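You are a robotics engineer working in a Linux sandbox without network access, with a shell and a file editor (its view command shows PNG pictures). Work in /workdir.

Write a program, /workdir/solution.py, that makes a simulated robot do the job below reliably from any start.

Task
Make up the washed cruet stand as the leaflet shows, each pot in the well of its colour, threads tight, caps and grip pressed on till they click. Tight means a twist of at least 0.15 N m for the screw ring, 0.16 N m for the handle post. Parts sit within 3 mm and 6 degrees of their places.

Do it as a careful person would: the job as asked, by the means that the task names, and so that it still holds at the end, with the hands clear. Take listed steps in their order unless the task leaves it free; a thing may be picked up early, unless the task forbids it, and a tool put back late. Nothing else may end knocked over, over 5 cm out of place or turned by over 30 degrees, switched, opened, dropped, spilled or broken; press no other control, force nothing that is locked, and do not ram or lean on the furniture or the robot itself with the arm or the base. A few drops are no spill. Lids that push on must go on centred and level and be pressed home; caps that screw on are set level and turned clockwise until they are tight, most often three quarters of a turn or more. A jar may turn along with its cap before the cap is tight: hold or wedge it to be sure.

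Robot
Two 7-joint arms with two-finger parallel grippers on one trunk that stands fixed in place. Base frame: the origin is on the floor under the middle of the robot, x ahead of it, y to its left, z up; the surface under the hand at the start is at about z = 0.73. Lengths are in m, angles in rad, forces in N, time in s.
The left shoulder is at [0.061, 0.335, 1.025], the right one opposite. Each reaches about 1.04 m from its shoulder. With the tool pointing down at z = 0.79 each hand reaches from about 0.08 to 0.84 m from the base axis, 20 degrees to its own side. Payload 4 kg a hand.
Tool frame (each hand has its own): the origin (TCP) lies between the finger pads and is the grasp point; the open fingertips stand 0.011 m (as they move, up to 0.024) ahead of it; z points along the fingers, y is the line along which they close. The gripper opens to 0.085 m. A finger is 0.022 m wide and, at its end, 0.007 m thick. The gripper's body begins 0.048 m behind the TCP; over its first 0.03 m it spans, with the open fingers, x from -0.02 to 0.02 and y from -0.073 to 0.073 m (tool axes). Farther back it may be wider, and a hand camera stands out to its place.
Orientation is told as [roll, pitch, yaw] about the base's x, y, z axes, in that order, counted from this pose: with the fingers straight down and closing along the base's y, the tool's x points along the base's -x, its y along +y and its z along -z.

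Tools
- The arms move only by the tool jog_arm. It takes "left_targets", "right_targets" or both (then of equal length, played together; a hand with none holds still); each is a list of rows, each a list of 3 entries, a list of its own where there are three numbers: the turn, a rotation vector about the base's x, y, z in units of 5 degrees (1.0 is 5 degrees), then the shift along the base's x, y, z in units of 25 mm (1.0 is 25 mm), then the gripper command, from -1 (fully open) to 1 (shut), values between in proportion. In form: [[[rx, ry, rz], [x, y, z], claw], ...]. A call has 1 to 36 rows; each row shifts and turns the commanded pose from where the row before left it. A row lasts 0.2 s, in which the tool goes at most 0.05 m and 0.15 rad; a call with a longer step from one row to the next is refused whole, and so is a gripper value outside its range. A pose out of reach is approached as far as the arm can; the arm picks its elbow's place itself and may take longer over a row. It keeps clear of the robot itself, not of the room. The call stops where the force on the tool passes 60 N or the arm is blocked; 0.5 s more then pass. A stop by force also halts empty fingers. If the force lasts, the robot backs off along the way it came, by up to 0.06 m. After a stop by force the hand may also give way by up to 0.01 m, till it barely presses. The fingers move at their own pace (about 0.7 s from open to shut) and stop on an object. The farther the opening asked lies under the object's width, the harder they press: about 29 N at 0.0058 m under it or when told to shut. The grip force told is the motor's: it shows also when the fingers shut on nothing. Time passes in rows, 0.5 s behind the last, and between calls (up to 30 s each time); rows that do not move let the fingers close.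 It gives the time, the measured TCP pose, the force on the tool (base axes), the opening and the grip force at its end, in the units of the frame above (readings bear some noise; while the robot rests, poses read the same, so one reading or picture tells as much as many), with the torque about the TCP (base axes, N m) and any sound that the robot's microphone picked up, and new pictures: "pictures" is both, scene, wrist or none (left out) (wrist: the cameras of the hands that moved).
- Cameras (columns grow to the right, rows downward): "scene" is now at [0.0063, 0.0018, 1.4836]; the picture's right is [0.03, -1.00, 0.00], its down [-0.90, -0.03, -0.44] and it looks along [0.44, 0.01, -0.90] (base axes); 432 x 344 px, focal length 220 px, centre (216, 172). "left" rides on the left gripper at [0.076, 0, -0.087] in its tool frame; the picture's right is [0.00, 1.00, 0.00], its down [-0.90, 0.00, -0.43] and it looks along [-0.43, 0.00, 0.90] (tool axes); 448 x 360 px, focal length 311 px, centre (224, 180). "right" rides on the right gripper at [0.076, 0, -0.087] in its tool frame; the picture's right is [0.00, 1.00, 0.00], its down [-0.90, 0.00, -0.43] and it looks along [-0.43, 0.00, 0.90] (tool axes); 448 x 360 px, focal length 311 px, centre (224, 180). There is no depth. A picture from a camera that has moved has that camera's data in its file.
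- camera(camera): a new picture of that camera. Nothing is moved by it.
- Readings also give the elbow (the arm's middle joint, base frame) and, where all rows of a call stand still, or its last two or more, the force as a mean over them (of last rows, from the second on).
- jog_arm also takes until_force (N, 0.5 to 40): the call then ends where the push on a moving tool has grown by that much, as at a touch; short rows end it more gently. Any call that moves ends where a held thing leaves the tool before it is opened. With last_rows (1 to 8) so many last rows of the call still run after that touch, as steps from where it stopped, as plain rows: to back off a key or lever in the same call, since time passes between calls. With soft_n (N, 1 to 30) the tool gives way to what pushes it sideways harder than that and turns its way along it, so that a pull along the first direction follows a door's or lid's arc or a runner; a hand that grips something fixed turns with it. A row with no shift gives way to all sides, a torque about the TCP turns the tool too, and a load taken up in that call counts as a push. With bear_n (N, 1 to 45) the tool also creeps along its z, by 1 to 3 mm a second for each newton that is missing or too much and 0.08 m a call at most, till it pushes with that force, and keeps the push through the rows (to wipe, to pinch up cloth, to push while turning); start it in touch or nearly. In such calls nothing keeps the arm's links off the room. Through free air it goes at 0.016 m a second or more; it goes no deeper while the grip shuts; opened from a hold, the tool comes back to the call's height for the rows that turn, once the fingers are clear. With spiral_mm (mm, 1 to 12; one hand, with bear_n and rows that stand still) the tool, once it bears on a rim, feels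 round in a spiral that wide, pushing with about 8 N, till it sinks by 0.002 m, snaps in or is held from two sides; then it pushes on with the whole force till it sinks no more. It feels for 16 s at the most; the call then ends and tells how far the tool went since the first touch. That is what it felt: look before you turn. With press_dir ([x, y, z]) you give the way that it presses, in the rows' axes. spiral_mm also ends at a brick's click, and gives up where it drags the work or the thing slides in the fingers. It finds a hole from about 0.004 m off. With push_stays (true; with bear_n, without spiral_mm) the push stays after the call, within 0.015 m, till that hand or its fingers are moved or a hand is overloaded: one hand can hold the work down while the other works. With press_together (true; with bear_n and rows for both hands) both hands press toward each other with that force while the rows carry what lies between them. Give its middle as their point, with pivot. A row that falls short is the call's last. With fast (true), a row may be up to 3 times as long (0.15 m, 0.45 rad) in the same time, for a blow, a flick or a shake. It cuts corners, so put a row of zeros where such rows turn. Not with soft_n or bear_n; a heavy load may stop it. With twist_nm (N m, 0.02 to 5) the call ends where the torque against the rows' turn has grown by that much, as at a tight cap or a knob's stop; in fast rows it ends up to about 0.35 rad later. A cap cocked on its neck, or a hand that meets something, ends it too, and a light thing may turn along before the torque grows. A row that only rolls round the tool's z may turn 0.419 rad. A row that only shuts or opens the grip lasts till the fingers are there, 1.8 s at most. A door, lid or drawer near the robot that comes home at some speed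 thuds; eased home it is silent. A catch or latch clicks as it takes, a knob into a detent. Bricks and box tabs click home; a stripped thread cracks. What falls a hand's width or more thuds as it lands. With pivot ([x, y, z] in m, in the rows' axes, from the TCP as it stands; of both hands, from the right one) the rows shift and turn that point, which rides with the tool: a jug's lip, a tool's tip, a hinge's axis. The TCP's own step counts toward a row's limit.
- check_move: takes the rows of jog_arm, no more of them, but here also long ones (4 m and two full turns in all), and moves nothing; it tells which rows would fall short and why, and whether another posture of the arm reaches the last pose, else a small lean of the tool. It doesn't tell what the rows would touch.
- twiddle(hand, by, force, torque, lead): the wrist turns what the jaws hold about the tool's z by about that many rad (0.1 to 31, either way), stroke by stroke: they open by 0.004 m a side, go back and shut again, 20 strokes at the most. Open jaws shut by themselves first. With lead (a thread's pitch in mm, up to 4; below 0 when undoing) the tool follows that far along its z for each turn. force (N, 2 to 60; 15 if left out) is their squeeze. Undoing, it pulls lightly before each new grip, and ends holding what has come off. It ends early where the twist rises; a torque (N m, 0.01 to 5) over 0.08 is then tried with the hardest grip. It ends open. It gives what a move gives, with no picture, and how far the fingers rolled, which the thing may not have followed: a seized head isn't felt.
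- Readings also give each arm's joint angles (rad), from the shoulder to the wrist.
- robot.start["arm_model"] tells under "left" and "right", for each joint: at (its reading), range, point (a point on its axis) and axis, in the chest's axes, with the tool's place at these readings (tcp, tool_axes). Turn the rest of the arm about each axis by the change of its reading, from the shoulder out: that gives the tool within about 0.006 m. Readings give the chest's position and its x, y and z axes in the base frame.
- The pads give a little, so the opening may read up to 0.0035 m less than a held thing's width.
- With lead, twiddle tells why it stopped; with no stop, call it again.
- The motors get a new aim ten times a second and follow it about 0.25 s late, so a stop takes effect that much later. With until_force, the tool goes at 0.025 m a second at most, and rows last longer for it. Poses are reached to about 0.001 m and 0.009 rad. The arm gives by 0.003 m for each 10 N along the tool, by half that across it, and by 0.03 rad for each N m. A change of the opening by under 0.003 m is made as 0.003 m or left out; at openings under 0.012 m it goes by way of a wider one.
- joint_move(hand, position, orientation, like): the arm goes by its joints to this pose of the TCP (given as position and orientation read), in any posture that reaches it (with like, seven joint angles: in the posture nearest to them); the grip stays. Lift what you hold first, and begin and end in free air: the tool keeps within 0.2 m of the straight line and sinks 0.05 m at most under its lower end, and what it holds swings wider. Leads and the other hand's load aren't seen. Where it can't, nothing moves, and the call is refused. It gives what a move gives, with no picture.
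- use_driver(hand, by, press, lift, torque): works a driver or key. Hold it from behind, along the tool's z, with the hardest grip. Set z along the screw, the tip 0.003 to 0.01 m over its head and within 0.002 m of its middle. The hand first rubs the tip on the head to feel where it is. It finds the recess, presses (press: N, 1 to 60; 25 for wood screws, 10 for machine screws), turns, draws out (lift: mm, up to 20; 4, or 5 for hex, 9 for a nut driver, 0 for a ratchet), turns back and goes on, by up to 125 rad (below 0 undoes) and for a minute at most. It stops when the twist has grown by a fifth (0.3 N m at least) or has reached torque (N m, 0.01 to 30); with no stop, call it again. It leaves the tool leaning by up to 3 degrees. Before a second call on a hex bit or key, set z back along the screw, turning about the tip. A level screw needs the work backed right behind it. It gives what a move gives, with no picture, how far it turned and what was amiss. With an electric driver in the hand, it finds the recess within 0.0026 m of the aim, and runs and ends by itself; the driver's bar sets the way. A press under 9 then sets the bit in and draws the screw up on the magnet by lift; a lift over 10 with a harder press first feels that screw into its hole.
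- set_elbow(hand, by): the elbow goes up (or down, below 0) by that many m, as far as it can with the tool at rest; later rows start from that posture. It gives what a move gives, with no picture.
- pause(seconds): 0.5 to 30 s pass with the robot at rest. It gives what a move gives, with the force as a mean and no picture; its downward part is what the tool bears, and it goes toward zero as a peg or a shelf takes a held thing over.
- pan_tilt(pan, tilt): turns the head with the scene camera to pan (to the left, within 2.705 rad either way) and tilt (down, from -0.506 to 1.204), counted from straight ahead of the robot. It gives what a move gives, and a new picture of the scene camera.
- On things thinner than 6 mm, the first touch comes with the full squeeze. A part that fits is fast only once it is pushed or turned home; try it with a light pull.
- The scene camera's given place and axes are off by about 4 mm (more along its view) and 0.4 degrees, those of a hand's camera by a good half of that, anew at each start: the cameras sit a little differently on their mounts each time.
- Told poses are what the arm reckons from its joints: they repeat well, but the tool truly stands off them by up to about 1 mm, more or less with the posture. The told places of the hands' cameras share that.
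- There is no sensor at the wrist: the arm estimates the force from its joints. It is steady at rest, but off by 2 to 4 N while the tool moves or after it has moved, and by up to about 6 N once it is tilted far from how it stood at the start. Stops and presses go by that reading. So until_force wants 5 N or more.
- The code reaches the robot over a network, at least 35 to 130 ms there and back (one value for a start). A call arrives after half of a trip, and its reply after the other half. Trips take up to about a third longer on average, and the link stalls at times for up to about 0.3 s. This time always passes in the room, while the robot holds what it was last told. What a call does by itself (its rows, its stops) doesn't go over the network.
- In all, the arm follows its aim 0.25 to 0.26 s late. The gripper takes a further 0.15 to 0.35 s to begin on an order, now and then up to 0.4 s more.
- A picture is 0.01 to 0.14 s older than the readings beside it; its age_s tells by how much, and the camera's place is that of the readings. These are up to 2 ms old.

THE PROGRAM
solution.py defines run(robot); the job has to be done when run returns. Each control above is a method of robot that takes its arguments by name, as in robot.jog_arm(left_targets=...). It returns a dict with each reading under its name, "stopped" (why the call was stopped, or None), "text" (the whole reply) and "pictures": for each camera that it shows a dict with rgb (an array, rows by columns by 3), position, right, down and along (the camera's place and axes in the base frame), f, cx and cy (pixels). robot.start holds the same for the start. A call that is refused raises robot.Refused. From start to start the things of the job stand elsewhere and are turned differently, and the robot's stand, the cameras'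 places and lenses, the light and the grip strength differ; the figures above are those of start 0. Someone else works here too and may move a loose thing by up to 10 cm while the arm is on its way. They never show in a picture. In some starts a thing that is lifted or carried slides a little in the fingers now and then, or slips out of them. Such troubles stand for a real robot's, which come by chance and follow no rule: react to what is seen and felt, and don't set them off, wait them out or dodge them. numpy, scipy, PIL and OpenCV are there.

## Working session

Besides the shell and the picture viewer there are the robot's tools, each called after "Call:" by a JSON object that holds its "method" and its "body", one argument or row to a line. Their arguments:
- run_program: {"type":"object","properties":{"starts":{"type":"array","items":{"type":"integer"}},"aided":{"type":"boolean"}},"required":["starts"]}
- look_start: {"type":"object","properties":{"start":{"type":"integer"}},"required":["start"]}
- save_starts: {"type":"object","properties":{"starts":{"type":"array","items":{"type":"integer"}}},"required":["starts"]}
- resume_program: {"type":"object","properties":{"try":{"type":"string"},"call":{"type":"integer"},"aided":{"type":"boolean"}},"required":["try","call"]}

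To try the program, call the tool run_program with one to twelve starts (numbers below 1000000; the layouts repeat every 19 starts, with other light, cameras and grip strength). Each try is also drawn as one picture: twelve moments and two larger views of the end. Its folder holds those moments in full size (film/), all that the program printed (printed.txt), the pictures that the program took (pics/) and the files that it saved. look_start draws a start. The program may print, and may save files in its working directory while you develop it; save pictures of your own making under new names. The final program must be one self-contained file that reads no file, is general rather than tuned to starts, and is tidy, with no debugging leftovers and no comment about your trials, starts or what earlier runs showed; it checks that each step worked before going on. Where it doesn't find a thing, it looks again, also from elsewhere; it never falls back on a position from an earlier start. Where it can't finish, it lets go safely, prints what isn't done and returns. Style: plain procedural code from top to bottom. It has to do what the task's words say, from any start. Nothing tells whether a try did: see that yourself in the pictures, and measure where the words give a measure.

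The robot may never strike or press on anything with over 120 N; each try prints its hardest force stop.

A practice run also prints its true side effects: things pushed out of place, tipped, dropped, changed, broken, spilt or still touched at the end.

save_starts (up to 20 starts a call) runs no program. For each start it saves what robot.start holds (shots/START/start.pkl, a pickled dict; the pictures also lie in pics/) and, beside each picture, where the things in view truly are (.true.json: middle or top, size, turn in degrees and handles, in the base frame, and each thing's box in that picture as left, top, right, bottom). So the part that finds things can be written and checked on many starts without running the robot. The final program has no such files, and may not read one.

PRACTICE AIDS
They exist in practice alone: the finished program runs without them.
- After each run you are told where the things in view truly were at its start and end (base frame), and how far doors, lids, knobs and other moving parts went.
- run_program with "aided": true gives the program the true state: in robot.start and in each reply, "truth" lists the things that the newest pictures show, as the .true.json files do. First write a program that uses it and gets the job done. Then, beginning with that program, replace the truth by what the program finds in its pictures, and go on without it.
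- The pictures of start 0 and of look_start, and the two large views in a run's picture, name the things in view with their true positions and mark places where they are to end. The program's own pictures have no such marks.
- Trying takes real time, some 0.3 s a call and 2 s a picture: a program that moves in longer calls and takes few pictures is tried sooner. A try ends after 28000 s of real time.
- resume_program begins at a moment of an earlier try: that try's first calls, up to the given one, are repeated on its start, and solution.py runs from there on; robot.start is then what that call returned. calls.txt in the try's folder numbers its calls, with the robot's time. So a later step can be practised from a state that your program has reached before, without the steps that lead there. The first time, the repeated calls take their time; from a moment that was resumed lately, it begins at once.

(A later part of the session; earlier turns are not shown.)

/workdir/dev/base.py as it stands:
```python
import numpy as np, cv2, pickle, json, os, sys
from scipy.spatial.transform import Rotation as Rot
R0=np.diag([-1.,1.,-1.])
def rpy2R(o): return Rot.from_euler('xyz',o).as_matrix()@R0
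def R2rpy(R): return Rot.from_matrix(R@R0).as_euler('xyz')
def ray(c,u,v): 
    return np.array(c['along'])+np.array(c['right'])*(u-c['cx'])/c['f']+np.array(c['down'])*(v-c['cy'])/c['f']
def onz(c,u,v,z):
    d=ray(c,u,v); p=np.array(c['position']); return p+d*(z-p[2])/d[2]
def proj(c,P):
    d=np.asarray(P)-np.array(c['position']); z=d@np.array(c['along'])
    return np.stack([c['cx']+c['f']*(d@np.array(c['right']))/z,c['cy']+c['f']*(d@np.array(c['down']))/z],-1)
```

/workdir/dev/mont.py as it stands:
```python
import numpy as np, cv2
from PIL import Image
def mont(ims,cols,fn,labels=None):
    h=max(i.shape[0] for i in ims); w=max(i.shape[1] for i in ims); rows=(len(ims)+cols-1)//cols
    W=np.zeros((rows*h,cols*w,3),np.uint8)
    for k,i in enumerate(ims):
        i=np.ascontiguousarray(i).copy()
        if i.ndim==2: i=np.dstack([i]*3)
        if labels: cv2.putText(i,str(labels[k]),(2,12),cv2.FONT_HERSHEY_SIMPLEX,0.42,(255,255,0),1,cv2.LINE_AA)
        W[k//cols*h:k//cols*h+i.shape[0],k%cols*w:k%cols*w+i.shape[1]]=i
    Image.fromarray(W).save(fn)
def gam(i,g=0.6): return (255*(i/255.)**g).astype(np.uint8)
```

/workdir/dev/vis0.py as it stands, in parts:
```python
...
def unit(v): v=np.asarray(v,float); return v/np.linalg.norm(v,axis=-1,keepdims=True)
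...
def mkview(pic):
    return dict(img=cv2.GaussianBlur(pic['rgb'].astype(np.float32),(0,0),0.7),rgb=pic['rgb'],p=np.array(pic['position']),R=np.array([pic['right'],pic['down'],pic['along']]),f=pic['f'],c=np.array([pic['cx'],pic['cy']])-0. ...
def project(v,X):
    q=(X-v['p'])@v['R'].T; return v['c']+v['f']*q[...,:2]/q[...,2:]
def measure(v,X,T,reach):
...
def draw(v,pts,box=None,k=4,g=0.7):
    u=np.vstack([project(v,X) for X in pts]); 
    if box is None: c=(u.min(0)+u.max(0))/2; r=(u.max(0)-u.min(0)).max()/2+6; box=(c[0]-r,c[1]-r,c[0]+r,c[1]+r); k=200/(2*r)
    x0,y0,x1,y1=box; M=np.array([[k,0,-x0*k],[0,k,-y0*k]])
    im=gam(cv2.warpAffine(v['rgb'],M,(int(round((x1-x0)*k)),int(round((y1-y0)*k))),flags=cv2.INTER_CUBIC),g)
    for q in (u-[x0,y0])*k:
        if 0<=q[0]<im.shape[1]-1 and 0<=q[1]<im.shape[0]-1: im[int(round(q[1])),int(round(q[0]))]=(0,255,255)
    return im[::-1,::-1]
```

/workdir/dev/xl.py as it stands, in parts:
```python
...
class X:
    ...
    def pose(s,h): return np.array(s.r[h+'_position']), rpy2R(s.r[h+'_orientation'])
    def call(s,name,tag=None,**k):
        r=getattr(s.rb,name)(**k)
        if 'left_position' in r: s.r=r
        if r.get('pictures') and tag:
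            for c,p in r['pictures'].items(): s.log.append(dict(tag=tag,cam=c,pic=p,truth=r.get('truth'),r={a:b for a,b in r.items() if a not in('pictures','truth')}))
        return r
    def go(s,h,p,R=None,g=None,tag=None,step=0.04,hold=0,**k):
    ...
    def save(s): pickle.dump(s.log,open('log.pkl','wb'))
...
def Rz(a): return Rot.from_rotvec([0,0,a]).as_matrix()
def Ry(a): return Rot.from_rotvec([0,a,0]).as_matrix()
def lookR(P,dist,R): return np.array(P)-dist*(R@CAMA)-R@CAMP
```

View /workdir/view/a.png

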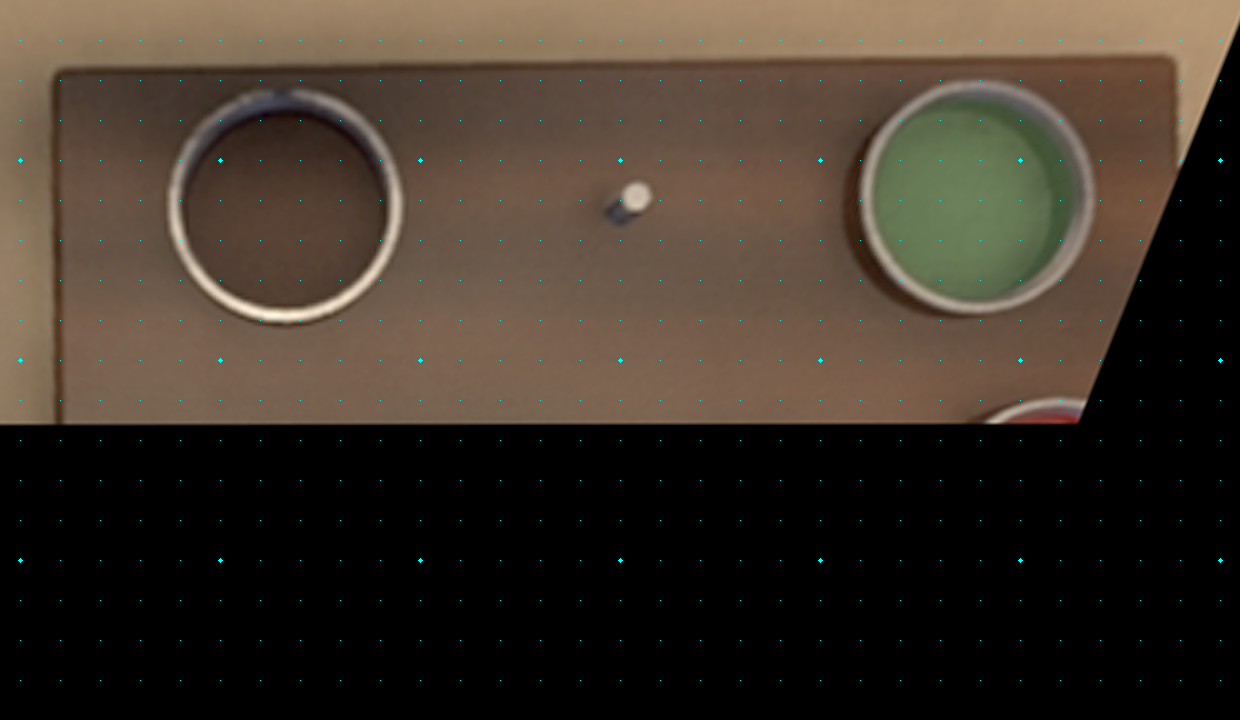

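```bash
cd /workdir; grep -h "^touch 0.085" runs/007_start8/out.txt | cut -c120-; cat > dev/kin.py <<'E'
from xl import *
LINK=(0.4208,0.3143,0.3095); SH={'left':np.array([0.06,0.335,1.025]),'right':np.array([0.06,-0.335,1.025])}
SG={'left':np.array([-1,1,1,1,1,1,1]),'right':np.array([1,1,-1,1,-1,1,-1])}
def wrap(a): return (a+np.pi)%(2*np.pi)-np.pi
def ik(h,p,R,sw=0.):
    W=p-LINK[2]*R[:,2]-SH[h]; D=np.linalg.norm(W); a,b=LINK[:2]
    c=(D*D-a*a-b*b)/(2*a*b)
    if abs(c)>0.995: return None
    t4=np.arccos(c); u=W/D; up=np.array([0,0,1.])-u*u[2]; up/=np.linalg.norm(up)
    al=np.arctan2(b*np.sin(t4),a+b*c); e=u*np.cos(al)+np.sin(al)*(up*np.cos(sw)+np.cross(u,up)*np.sin(sw))
    t1=np.arctan2(e[1],e[0]); t2=np.arccos(e[2])
    if e[:2]@W[:2]<0: t1=wrap(t1+np.pi); t2=-t2
    A=Rz(t1)@Ry(t2); f=A.T@(W-a*e); t3=np.arctan2(f[1],f[0])
    M=(A@Rz(t3)@Ry(t4)).T@R@Rz(np.pi)
    t5=np.arctan2(M[1,2],M[0,2]); t6=np.arccos(np.clip(M[2,2],-1,1)); t7=np.arctan2(M[2,1],-M[2,0])
    if abs(t5)>np.pi/2: t5,t6,t7=wrap(t5+np.pi),-t6,wrap(t7+np.pi)
    return np.array([t1,t2,t3,t4,t5,t6,t7])*SG[h]
def jm(x,h,p,R,sw=0.):
    q=ik(h,np.array(p),R,sw); t=x.r['time']
    try: r=x.call('joint_move',hand=h,position=list(map(float,p)),orientation=list(R2rpy(R)),like=list(q))
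    except x.rb.Refused as e: print('REFUSED',p,q,e); return False
    print('jm %.1fs'%(r['time']-t),'perr',np.round((x.pose(h)[0]-p)*1000,1),'rerr %.4f'%Rot.from_matrix(x.pose(h)[1]@R.T).magnitude(),'q',np.round(q,2),'dq',np.round(r[h+'_joint angles']-q,2),r['stopped']); return True
def err(x,h,p,R): return np.round((x.pose(h)[0]-p)*1000,1),np.round(Rot.from_matrix(x.pose(h)[1]@R.T).as_rotvec()*1000)
E
cat > solution.py <<'E'
import sys; sys.path.insert(0,'/workdir/dev')
from kin import *
def run(robot):
    sys.stdout=open('out.txt','w',buffering=1); x=X(robot)
    t=robot.start['truth'][0]; C=np.array(t['centre']); print(t)
    def park(h): 
        s=1 if h=='left' else -1; jm(x,h,[0.35,s*0.62,1.05],rpy2R([0,0,s*0.8+np.pi]))
    park('left'); park('right')
    for h in('left','right'):
        psi=np.arctan2(*(C-SH[h])[1::-1])
        for dy,dist,pit in((0,.30,0),(1.3,.26,0),(2.5,.30,0),(2.5,.22,-0.2),(-1.3,.26,0),(-2.5,.30,0)):
            R=Rz(psi+np.pi+dy)@rpy2R([0,pit,0]); p=lookR(C,dist,R); p+=R[:,0]*-0.03
            if ik(h,p,R) is None: print('no ik'); continue
            if jm(x,h,p,R): x.call('camera','tray',camera=h)
        for k in range(4):
            p=p+np.array([0.02,0.01,-0.01]); x.go(h,p,R); print('go',err(x,h,p,R))
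            for i in range(3): x.go(h,p,R); print('  fix',err(x,h,p,R))
            x.call('pause',seconds=1); print('  pause',err(x,h,p,R))
        print(robot.check_move(**{h+'_targets':[[[0,0,-30],[0,0,0],-1],[[0,0,0],[20,0,0],-1]]}))
        park(h)
    x.save()
E
```

```text
opped in row 11 (left hand): the force on the tool changed by as much as was asked; the commanded pose now lies on the row's line, as far along as the tool got"]
```

Call:
{"method": "run_program", "body": {
  "starts": [8,5],
  "aided": true
}}

```text
start 8: the program ran to its end; ended at 132 s after 70 calls; force stops 0; side effects: none; picture: runs/008_start8/film.png
truly, at the start (base frame, m): cruet tray middle [0.42, -0.01, 0.755], turned -90.0 degrees; brown cruet middle [0.315, 0.272, 0.783], turned 72.0 degrees; pourer middle [0.522, 0.399, 0.754], turned -87.0 degrees; green cruet middle [0.559, 0.313, 0.783], turned 70.0 degrees; pourer middle [0.57, 0.413, 0.754], turned 76.0 degrees; white shaker middle [0.57, -0.344, 0.771], turned 82.0 degrees; sifter middle [0.55, -0.097, 0.745], turned -11.0 degrees; blue shaker middle [0.555, -0.469, 0.771], turned -163.0 degrees; sifter middle [0.324, -0.302, 0.745], turned -122.0 degrees; red chilli pot middle [0.446, 0.365, 0.76], turned -1.0 degrees; steel liner middle [0.407, 0.252, 0.764], turned 81.0 degrees; red lid middle [0.337, 0.187, 0.752], turned -112.0 degrees; yellow toothpick pot middle [0.368, -0.466, 0.768], turned -106.0 degrees; dust cap middle [0.392, 0.449, 0.757], turned -107.0 degrees; dust cap middle [0.353, 0.395, 0.757], turned 98.0 degrees; screw ring middle [0.55, -0.277, 0.748], turned -87.0 degrees
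truly, at the end (base frame, m): cruet tray middle [0.42, -0.01, 0.755], turned -90.0 degrees; brown cruet middle [0.315, 0.272, 0.783], turned 72.0 degrees; pourer middle [0.522, 0.399, 0.754], turned -87.0 degrees; green cruet middle [0.559, 0.313, 0.783], turned 70.0 degrees; pourer middle [0.57, 0.413, 0.754], turned 76.0 degrees; white shaker middle [0.57, -0.344, 0.771], turned 82.0 degrees; sifter middle [0.55, -0.097, 0.745], turned -11.0 degrees; blue shaker middle [0.555, -0.469, 0.771], turned -163.0 degrees; sifter middle [0.324, -0.302, 0.745], turned -122.0 degrees; red chilli pot middle [0.446, 0.365, 0.76], turned -1.0 degrees; steel liner middle [0.407, 0.252, 0.764], turned 81.0 degrees; red lid middle [0.337, 0.187, 0.752], turned -112.0 degrees; yellow toothpick pot middle [0.368, -0.466, 0.768], turned -106.0 degrees; dust cap middle [0.392, 0.449, 0.757], turned -107.0 degrees; dust cap middle [0.353, 0.395, 0.757], turned 98.0 degrees; screw ring middle [0.55, -0.277, 0.748], turned -87.0 degrees

start 5: the program ran to its end; ended at 132 s after 70 calls; force stops 0; side effects: none; picture: runs/008_start5/film.png
truly, at the start (base frame, m): cruet tray middle [0.557, 0.078, 0.755], turned -25.0 degrees; brown cruet middle [0.515, 0.267, 0.783], turned -3.0 degrees; pourer middle [0.599, 0.449, 0.754], turned 41.0 degrees; green cruet middle [0.687, 0.33, 0.783], turned -115.0 degrees; pourer middle [0.377, 0.441, 0.754], turned 167.0 degrees; white shaker middle [0.59, -0.153, 0.771], turned -177.0 degrees; sifter middle [0.733, -0.389, 0.742], turned -160.0 degrees; blue shaker middle [0.501, -0.411, 0.771], turned -61.0 degrees; sifter middle [0.598, -0.429, 0.741], turned -166.0 degrees; red chilli pot middle [0.679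, 0.463, 0.76], turned -80.0 degrees; steel liner middle [0.539, 0.476, 0.764], turned 68.0 degrees; red lid middle [0.529, 0.361, 0.752], turned 85.0 degrees; yellow toothpick pot middle [0.66, -0.106, 0.768], turned -20.0 degrees; dust cap middle [0.433, 0.286, 0.757], turned -48.0 degrees; dust cap middle [0.44, 0.378, 0.757], turned 117.0 degrees; screw ring middle [0.409, -0.363, 0.748], turned -12.0 degrees
truly, at the end (base frame, m): cruet tray middle [0.557, 0.078, 0.755], turned -25.0 degrees; brown cruet middle [0.515, 0.267, 0.783], turned -3.0 degrees; green cruet middle [0.687, 0.33, 0.783], turned -115.0 degrees; pourer middle [0.377, 0.441, 0.754], turned 167.0 degrees; white shaker middle [0.59, -0.153, 0.771], turned -177.0 degrees; blue shaker middle [0.501, -0.411, 0.771], turned -61.0 degrees; sifter middle [0.598, -0.429, 0.741], turned -166.0 degrees; red chilli pot middle [0.679, 0.463, 0.76], turned -80.0 degrees; steel liner middle [0.539, 0.476, 0.764], turned 68.0 degrees; red lid middle [0.529, 0.361, 0.752], turned 85.0 degrees; yellow toothpick pot middle [0.66, -0.106, 0.768], turned -20.0 degrees; dust cap middle [0.433, 0.286, 0.757], turned -48.0 degrees; dust cap middle [0.44, 0.378, 0.757], turned 117.0 degrees; screw ring middle [0.409, -0.363, 0.748], turned -12.0 degrees; screw ring middle [0.647, -0.237, 0.748], turned -178.0 degrees; yellow cap middle [0.433, -0.146, 0.745], turned 67.0 degrees
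```

```bash
cd /workdir; cut -c1-420 runs/008_start8/out.txt | head -42; grep -E "REF|no ik" runs/008*/out.txt | cut -c1-400
```

```text
{'name': 'cruet tray', 'centre': [0.42, -0.01, 0.755], 'size': [0.29, 0.16, 0.034], 'yaw': -90.0, 'tilt': 0, 'foot_top_z': [0.738, 0.772]}
jm 7.8s perr [0.  0.4 0.2] rerr 0.0016 q [-0.78  0.24 -0.    1.57  0.    1.33 -0.02] dq [ 0.    0.01  0.02 -0.01 -0.01  0.    0.02] None
jm 7.6s perr [ 0.  -0.2 -0.2] rerr 0.0047 q [-0.78  0.24 -0.    1.57  0.    1.33 -0.02] dq [-0.01  0.01  0.01 -0.01 -0.    0.01  0.02] None
jm 4.8s perr [ 0.2 -0.5 -0.1] rerr 0.0041 q [ 0.76  0.59  0.    1.39 -0.    1.16  0.  ] dq [-0.   -0.01  0.01  0.01 -0.    0.    0.01] None
jm 4.6s perr [-0.2  0.2 -0.4] rerr 0.0066 q [ 0.75  0.58  0.    1.54 -0.    1.02 -1.29] dq [-0.01 -0.01  0.    0.01 -0.01 -0.01  0.02] None
jm 4.3s perr [-0.2 -0.   0.3] rerr 0.0055 q [ 0.74  0.5   0.    1.55 -0.    1.09 -2.47] dq [ 0.02 -0.01  0.05  0.02 -0.02 -0.01  0.03] None
jm 2.0s perr [ 0.1  0.1 -0.3] rerr 0.0042 q [ 0.67  0.54  0.    1.8  -0.22  0.67 -2.24] dq [ 0.   -0.    0.02  0.01 -0.01  0.    0.02] None
jm 11.0s perr [ 0.5  0.2 -0.2] rerr 0.0039 q [ 0.78  0.58  0.    1.54 -0.    1.02  1.29] dq [-0.03 -0.01 -0.03  0.02  0.02 -0.01 -0.01] None
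jm 4.3s perr [-0.3 -0.  -0.1] rerr 0.0046 q [ 0.79  0.5   0.    1.55 -0.    1.09  2.47] dq [-0.02 -0.01 -0.02  0.02  0.01 -0.01 -0.  ] None
go (array([-0.2, -0.5,  0.1]), array([-3.,  5.,  4.]))
  fix (array([0.8, 0.2, 0.1]), array([ 4., -5., -1.]))
  fix (array([-1. , -0. , -0.4]), array([-4., -1.,  1.]))
  fix (array([ 0.8,  0.7, -0.1]), array([6., 6., 1.]))
  pause (array([ 0.5,  0.3, -0.1]), array([6., 6., 1.]))
go (array([0.1, 0.3, 0.4]), array([-5.,  1., -1.]))
  fix (array([-0.2,  0.3,  0.5]), array([ 6., -3., -1.]))
  fix (array([-0. , -0.8, -0.6]), array([-3., -2., -1.]))
  fix (array([0.1, 0.4, 0.5]), array([-3., -2., -1.]))
  pause (array([0.1, 0.3, 0.4]), array([-3., -2., -1.]))
go (array([ 0.3, -0.5, -0.5]), array([3., 5., 6.]))
  fix (array([0.4, 0.9, 0.7]), array([4., 3., 6.]))
  fix (array([-1.1, -0.4, -1. ]), array([-6., -4., -2.]))
  fix (array([ 0.1, -0.6,  0.4]), array([ 2.,  4., -3.]))
  pause (array([-0. , -0.4,  0.2]), array([ 4.,  3., -3.]))
go (array([0.1, 0.3, 0.3]), array([-7., -3., -2.]))
  fix (array([ 1.1, -0.2,  0.2]), array([ 3., -4.,  8.]))
  fix (array([-0.2, -0.2,  0.3]), array([ 4.,  5., -1.]))
  fix (array([-0.5,  0.2, -1.3]), array([-4., -1., -1.]))
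  pause (array([-0.7,  0.4, -0.9]), array([-4., -3., -1.]))
{'stopped': None, 'text': 'left hand would fall short: row 1, 2 (row 1: joint 6, 7 at its end (1 is at the shoulder); short by 0.001 m and 1.239 rad; no clear posture reaches the last pose from here)', 'left hand would fall short': 'row 1, 2 (row 1: joint 6, 7 at its end (1 is at the shoulder); short by 0.001 m and 1.239 rad; no clear posture reaches the last pose from here)', 'truth': [{'name': 'cruet tray', 'centre
jm 8.6s perr [ 0.  -0.5  0.2] rerr 0.0052 q [-0.78  0.24 -0.    1.57  0.    1.33 -0.02] dq [ 0.02  0.01  0.04 -0.01 -0.01  0.    0.03] None
jm 4.5s perr [0.2 0.5 0.1] rerr 0.0037 q [ 0.73  0.56  0.    1.45 -0.    1.13 -0.  ] dq [-0.01 -0.   -0.    0.01  0.    0.    0.01] None
jm 4.6s perr [-0.1 -0.2  0.1] rerr 0.0034 q [ 0.75  0.56 -0.    1.59  0.    1.    1.29] dq [-0.02 -0.01 -0.01  0.01  0.01 -0.01 -0.  ] None
jm 4.3s perr [-0.1 -0.1 -0.2] rerr 0.0029 q [ 0.76  0.47  0.    1.6  -0.    1.07  2.47] dq [-0.03 -0.01 -0.02  0.01  0.01 -0.01  0.  ] None
jm 2.1s perr [-0.4 -0.6 -0.3] rerr 0.0074 q [ 0.84  0.51 -0.    1.84  0.22  0.65  2.23] dq [ 0.   -0.    0.02  0.01 -0.02 -0.    0.03] None
jm 11.0s perr [ 0.1 -0.5  0.2] rerr 0.0050 q [ 0.72  0.56 -0.    1.59  0.    1.   -1.29] dq [-0.01 -0.01  0.    0.01 -0.01 -0.    0.02] None
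jm 4.2s perr [-0.3 -0.1 -0.2] rerr 0.0023 q [ 0.7   0.47 -0.    1.6   0.    1.07 -2.47] dq [ 0.02 -0.01  0.04  0.02 -0.02 -0.01  0.03] None
go (array([ 0.2, -0.1,  0.2]), array([ 0.,  0., -1.]))
  fix (array([ 0.1, -0.2,  0.2]), array([-0., -2.,  1.]))
  fix (array([0.1, 0. , 0.2]), array([1., 7., 1.]))
  fix (array([-0.5,  0.2, -0.7]), array([-0., -2.,  1.]))
  pause (array([-0.5,  0.3, -0.7]), array([-0., -2.,  1.]))
```

```bash
cd /workdir
cat > dev/tray0.py <<'E'
from vis0 import *; from data import *
L=pickle.load(open('runs/008_start8/log.pkl','rb')); ims=[]
for l in [L[10]]:
    v=mkview(l['pic']); print(v['p'])
    for z in (0.766,):
        k=4; a,b=np.meshgrid(np.arange(-155,155,1/k),np.arange(90,-90,-1/k))
        q=project(v,np.stack([0.42+b/1000,-0.01-a/1000,z+0*a],-1)).astype(np.float32)
        im=gam(cv2.remap(v['rgb'],q[...,0],q[...,1],cv2.INTER_CUBIC),.7)
        for x in range(-150,151,10):
            for y in range(-80,81,10): cv2.circle(im,((x+155)*k,(90-y)*k),2 if x%50==0 and y%50==0 else 0,(0,255,255),-1)
        ims.append(im)
mont(ims,1,'view/a.png')
E
python3 dev/tray0.py
```

```text
[ 0.49   -0.0543  0.9895]
```

View /workdir/view/a.png

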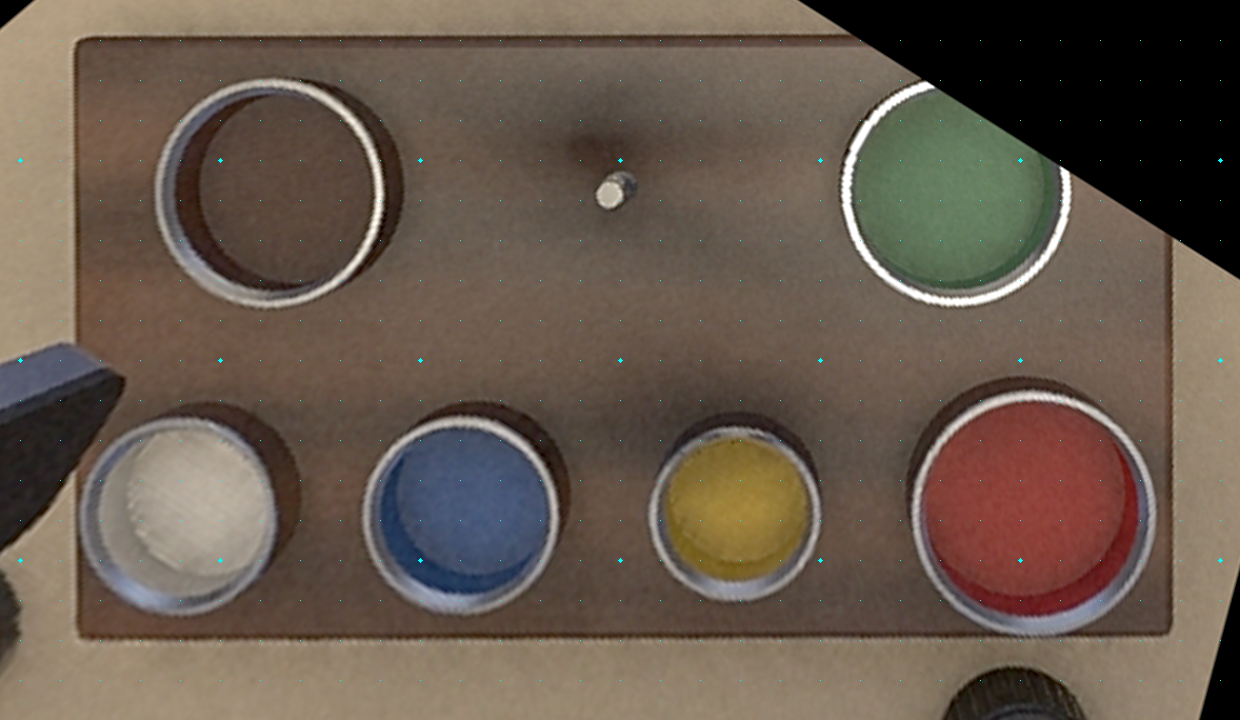

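```bash
cd /workdir; cat > dev/tray1.py <<'E'
from vis0 import *; from data import *
from scipy.optimize import least_squares
np.set_printoptions(precision=2,suppress=True,linewidth=200)
V=[]
for si,s in enumerate((8,5)):
    for l in pickle.load(open(f'runs/008_start{s}/log.pkl','rb')):
        v=mkview(l['pic']); v['ci']=si*2+(l['cam']=='right'); v['si']=si; v['p0']=v['p'].copy(); v['R0']=v['R'].copy(); V.append(v)
T0=np.array([[0.42,-0.01,np.radians(-90)],[0.557,0.078,np.radians(-25)]])
g0=np.array([-85,42,28, 85,42,28, -108,-37,24, -38,-37,24, 29,-37,21, 102,-37,30, 14,26,23,3.2, 0,42,3.5,34],float)
th=np.arange(60)*2*np.pi/60; cs=np.c_[np.cos(th),np.sin(th),0*th]; tn=np.c_[-np.sin(th),np.cos(th),0*th]
def model(g):
    X=[];T=[];K=[]
    for i in range(6):
        x,y,r=g[3*i:3*i+3]
        X+=[cs*r+[x,y,g[19]],cs*(r-g[21])+[x,y,g[20]]]; T+=[tn,tn]; K+=[0]*60+[1]*60
    X.append(cs[::4]*g[24]+[g[22],g[23],g[25]]); T.append(tn[::4]); K+=[2]*15
    s=np.linspace(-.93,.93,40)
    for sg in(1,-1):
        X+=[np.c_[s*145,0*s+sg*80,0*s+g[18]],np.c_[0*s+sg*145,s*80,0*s+g[18]]]; T+=[np.tile([-sg,0,0],(40,1)),np.tile([0,sg,0],(40,1))]; K+=[3]*80
    return np.vstack(X)/1000,np.vstack(T).astype(float),np.array(K)
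def unpack(z):
    g=z[:26]; P=T0+z[26:32].reshape(2,3)*[1e-3,1e-3,1e-3]; C=z[32:56].reshape(4,6)*1e-3; D=z[56:].reshape(-1,3)*1e-3
    for v,d in zip(V,D):
        c=C[v['ci']]; v['p']=v['p0']+v['R0'].T@c[:3]+d; v['R']=Rot.from_rotvec(c[3:]).as_matrix()@v['R0']
    X,T,K=model(g); out=[]
    for p in P:
        Q=Rot.from_rotvec([0,0,p[2]]).as_matrix(); out.append((X@Q.T+[p[0],p[1],0.738],T@Q.T))
    return out,K
z=np.r_[g0,np.zeros(6+24+3*len(V))]
for it,reach in enumerate((5,4,3,2,2,1.5,1.5,1.2)):
    W,K=unpack(z); M=[]
    for v in V:
        X,T=W[v['si']]; u,n,w=measure(v,X,T,reach)
        out=np.cross(T,[0,0,1]); e=unit(v['p']-X); facing=(out*e).sum(1)
        use=np.where(K==3,facing<-0.05,np.where(K==1,facing<0.15,True))
        if it<2: use&=K!=1
        M.append((u,n,w*use))
    def res(z):
        W,_=unpack(z); r=[((project(v,W[v['si']][0])-u)*n).sum(1)[w>0.2]*w[w>0.2] for v,(u,n,w) in zip(V,M)]
        return np.concatenate(r+[z[26:32]/[1,1,8,1,1,8],z[32:56]/np.tile([3,3,3,5,5,5],4),z[56:]/0.3,(z[:26]-g0)/5])
    o=least_squares(res,z,loss='cauchy',f_scale=reach/3,max_nfev=4); z=o.x
print('wells',z[:18].reshape(6,3)); print('plate,rim,innerz,dr',z[18:22],'stud',z[22:26]); print('tray',z[26:32]); print('cams',z[32:56].reshape(4,6)); print('perview rms',z[56:].reshape(-1,3).std(0),'res',np.median(abs(o.fun)))
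W,K=unpack(z); v=V[9]; mont([draw(v,[W[0][0]],(20,20,440,300),3)],1,'view/a.png')
E
time python3 dev/tray1.py
```

```text
wells [[ -85.08   41.34   27.44]
 [  85.18   40.13   28.44]
 [-108.3   -40.14   24.37]
 [ -38.07  -38.93   23.45]
 [  29.45  -39.08   20.44]
 [ 103.42  -39.6    29.69]]
plate,rim,innerz,dr [21.77 36.25 23.53  1.26] stud [ 0.84 37.6   5.52 39.65]
tray [ -7.14 -40.51   3.81  -0.57   0.07   1.14]
cams [[ 11.65   5.74  -3.38  -0.94   7.89  -5.21]
 [  4.04  52.27  17.37  -1.06  -0.82   0.98]
 [ -0.74  14.43 -18.38  -5.9   -0.55   1.09]
 [  1.27   4.64  -7.17   0.24   3.3    0.97]]
perview rms [21.2  27.58  5.94] res 0.2526010027454915Traceback (most recent call last):
  File "/workdir/dev/tray1.py", line 43, in <module>
    W,K=unpack(z); v=V[9]; mont([draw(v,[W[0][0]],(20,20,440,300),3)],1,'view/a.png')
                                 ~~~~^^^^^^^^^^^^^^^^^^^^^^^^^^^^^^^
  File "/workdir/dev/vis0.py", line 53, in draw
    im=gam(cv2.warpAffine(v['rgb'],M,(int(round((x1-x0)*k)),int(round((y1-y0)*k))),flags=cv2.INTER_CUBIC),g)
           ~~~~~~~~~~~~~~^^^^^^^^^^^^^^^^^^^^^^^^^^^^^^^^^^^^^^^^^^^^^^^^^^^^^^^^^^^^^^^^^^^^^^^^^^^^^^^^
cv2.error: OpenCV(4.12.0) /io/opencv/modules/imgproc/src/imgwarp.cpp:2729: error: (-215:Assertion failed) (M0.type() == CV_32F || M0.type() == CV_64F) && M0.rows == 2 && M0.cols == 3 in function 'warpAffine'


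real	0m8.661s
user	0m13.439s
sys	0m0.376s
```

View /workdir/view/a.png

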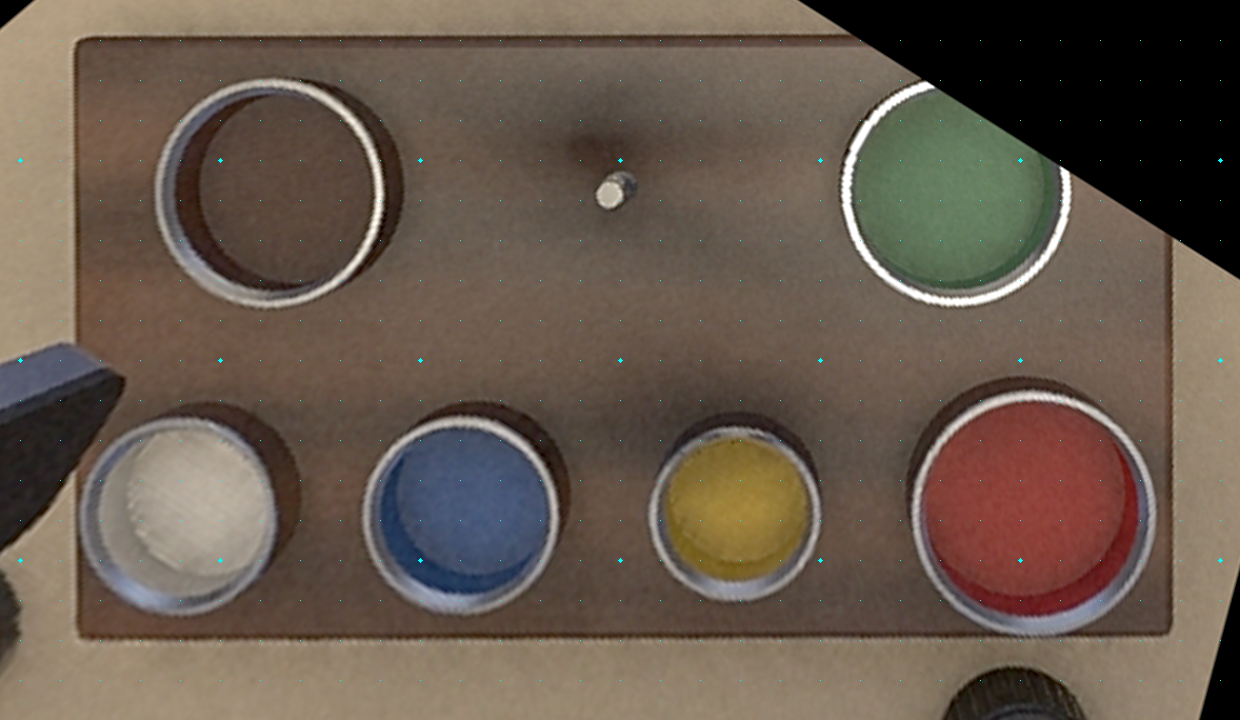

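```bash
cd /workdir; sed -i 's/M=np.array(\[\[k,0,-x0\*k\],\[0,k,-y0\*k\]\])/M=np.array([[k,0,-x0*k],[0,k,-y0*k]],float)/' dev/vis0.py; python3 - <<'E'
s=open('dev/tray1.py').read()
s=s.replace("M.append((u,n,w*use))","r=((project(v,X)-u)*n).sum(1); M.append((u,n,w*use/np.sqrt(1+(r/reach*1.5)**2)))")
s=s.replace("o=least_squares(res,z,loss='cauchy',f_scale=reach/3,max_nfev=4); z=o.x","o=least_squares(res,z,max_nfev=3); z=o.x")
s=s.replace("z[56:]/0.3,(z[:26]-g0)/5]","z[56:]/0.3*4,(z[:26]-g0)/(0.2 if it<3 else 2)]").replace("z[26:32]/[1,1,8,1,1,8]","z[26:32]/[1,1,8,1,1,8]*4").replace("np.tile([3,3,3,5,5,5],4)","np.tile([3,3,3,5,5,5],4)*4")
s=s.replace("(5,4,3,2,2,1.5,1.5,1.2)","(7,6,5,4,4,3,3,3,2,2,2,1.5,1.5,1.2,1.2)").replace("14,26,23,3.2","14,28,25,3.2").replace("if it<2: use&=K!=1","")
open('dev/tray1.py','w').write(s)
E
python3 dev/tray1.py
```

```text
wells [[ -85.08   41.41   27.44]
 [  85.25   40.13   28.47]
 [-108.4   -40.15   24.39]
 [ -38.12  -40.12   24.41]
 [  30.05  -40.11   21.42]
 [ 104.29  -40.17   30.41]]
plate,rim,innerz,dr [15.95 30.2  27.22  0.1 ] stud [-0.04 40.16  3.09 34.36]
tray [ 0.65  0.63  5.98  0.3   0.07 -0.06]
cams [[ 1.93  1.91  1.59  0.79  5.04 -3.45]
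 [ 1.08  0.49 -0.58  0.85 -1.68  2.59]
 [-1.25  1.33 -2.96 -2.72  0.89  0.7 ]
 [ 1.17  1.88 -1.77  2.38  2.37 -0.78]]
perview rms [0.27 0.23 0.09] res 0.26882969436946536
```

```bash
cd /workdir
cat >> dev/tray1.py <<'E'
ims=[]
for v in (V[3],V[9]):
  for x,y,r in((30,-40,17),(-38,-40,20),(104,-40,26)):
    Q=Rot.from_rotvec([0,0,T0[0,2]+z[28]*1e-3]).as_matrix(); o=np.array([*(T0[0,:2]+z[26:28]*1e-3),0.738])
    pts=[((cs*rr+[x,y,zz])/1000)@Q.T+o for rr,zz in((r+4.4,30),(r+0.8,26.5),(r+0.8,16))]
    u=project(v,pts[0]).mean(0); ims.append(draw(v,pts,(u[0]-50,u[1]-50,u[0]+50,u[1]+50),4))
mont(ims,3,'view/a.png')
E
python3 dev/tray1.py | tail -1
```

```text
perview rms [0.27 0.23 0.09] res 0.26882969436946536
```

View /workdir/view/a.png

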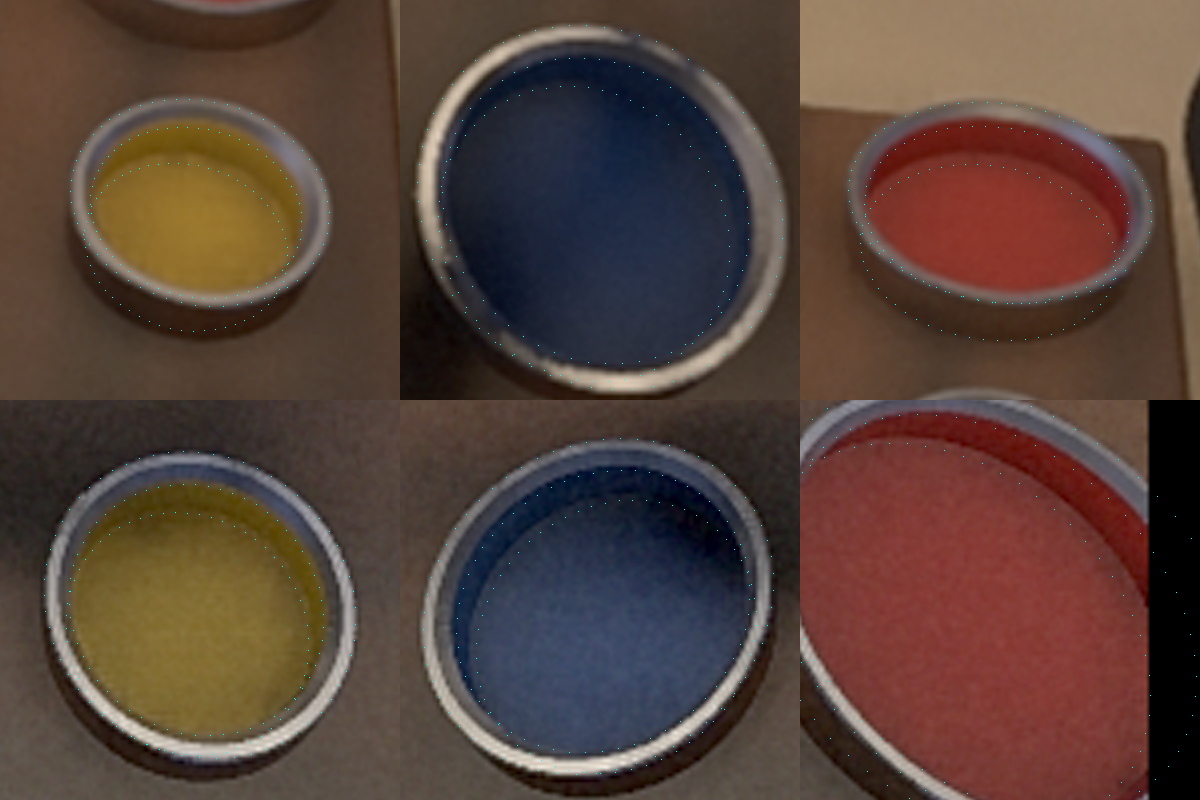

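```bash
cd /workdir; cat > dev/rect2.py <<'E'
from base import *; from mont import *
L=pickle.load(open('runs/007_start27/log.pkl','rb')); ims=[]
for tag,ax in(('grip_side',0),('grip_open',1),('grip0.03',1)):
    l=[l for l in L if l['tag']==tag][0]; p=np.array(l['r']['right_position']); R=rpy2R(l['r']['right_orientation']); c=l['pic']
    k=2; W=115; u,v=np.meshgrid(np.arange(-W,W,1/k),np.arange(-210,40,1/k))
    q=proj(c,p+u[...,None]*R[:,ax]/1000+v[...,None]*R[:,2]/1000).astype(np.float32)-0.5
    im=gam(cv2.remap(c['rgb'],q[...,0],q[...,1],cv2.INTER_CUBIC),.55)
    for z in range(-200,40,20):
        for x in range(-100,101,20): cv2.circle(im,((x+W)*k,(z+210)*k),3 if x==0 and z==0 else 1,(0,255,255),-1)
    ims.append(im); print(R.T@(c['position']-p))
mont(ims,3,'view/a.png')
E
python3 dev/rect2.py
```

```text
Traceback (most recent call last):
  File "/workdir/dev/rect2.py", line 4, in <module>
    l=[l for l in L if l['tag']==tag][0]; p=np.array(l['r']['right_position']); R=rpy2R(l['r']['right_orientation']); c=l['pic']
                                                     ~~~~~~^^^^^^^^^^^^^^^^^^
KeyError: 'right_position'
```

View /workdir/view/a.png

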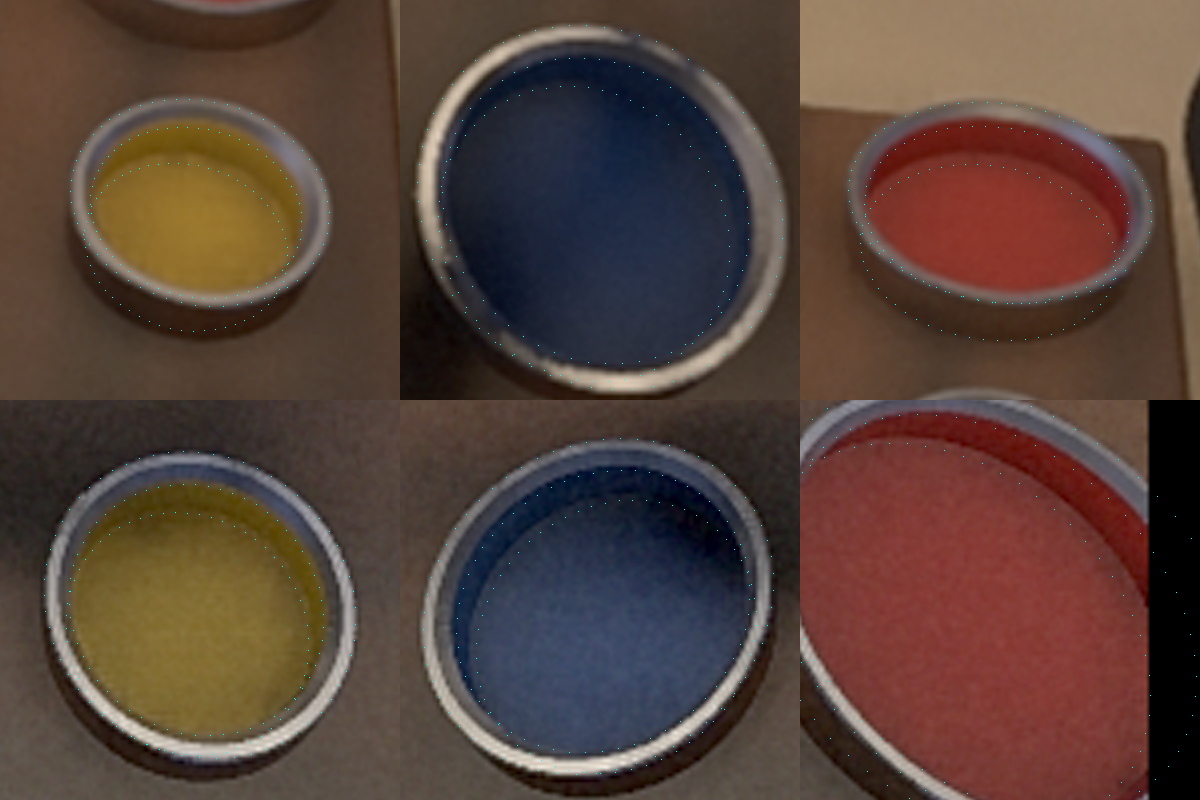

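```bash
cd /workdir; rm view/*.png; python3 - <<'E'
import re,ast
ls=open('runs/007_start27/out.txt').read().split('\n')
P=[[ast.literal_eval(m) for m in re.findall(r'\[[-0-9., ]+\]',l)[:2]] for l in ls[1:6]]
s=open('dev/rect2.py').read()
s=s.replace("for tag,ax in(('grip_side',0),('grip_open',1),('grip0.03',1)):",f"for tag,ax,(p,o) in(('grip_side',0,{P[4]}),('grip_open',1,{P[0]}),('grip0.03',1,{P[2]})):").replace("p=np.array(l['r']['right_position']); R=rpy2R(l['r']['right_orientation'])","p=np.array(p); R=rpy2R(o)")
open('dev/rect2.py','w').write(s)
E
python3 dev/rect2.py
```

```text
[ 0.04424182  0.42271667 -0.09664973]
[-0.43410954  0.11071835 -0.08118972]
[-0.43376426  0.11058913 -0.0816583 ]
```

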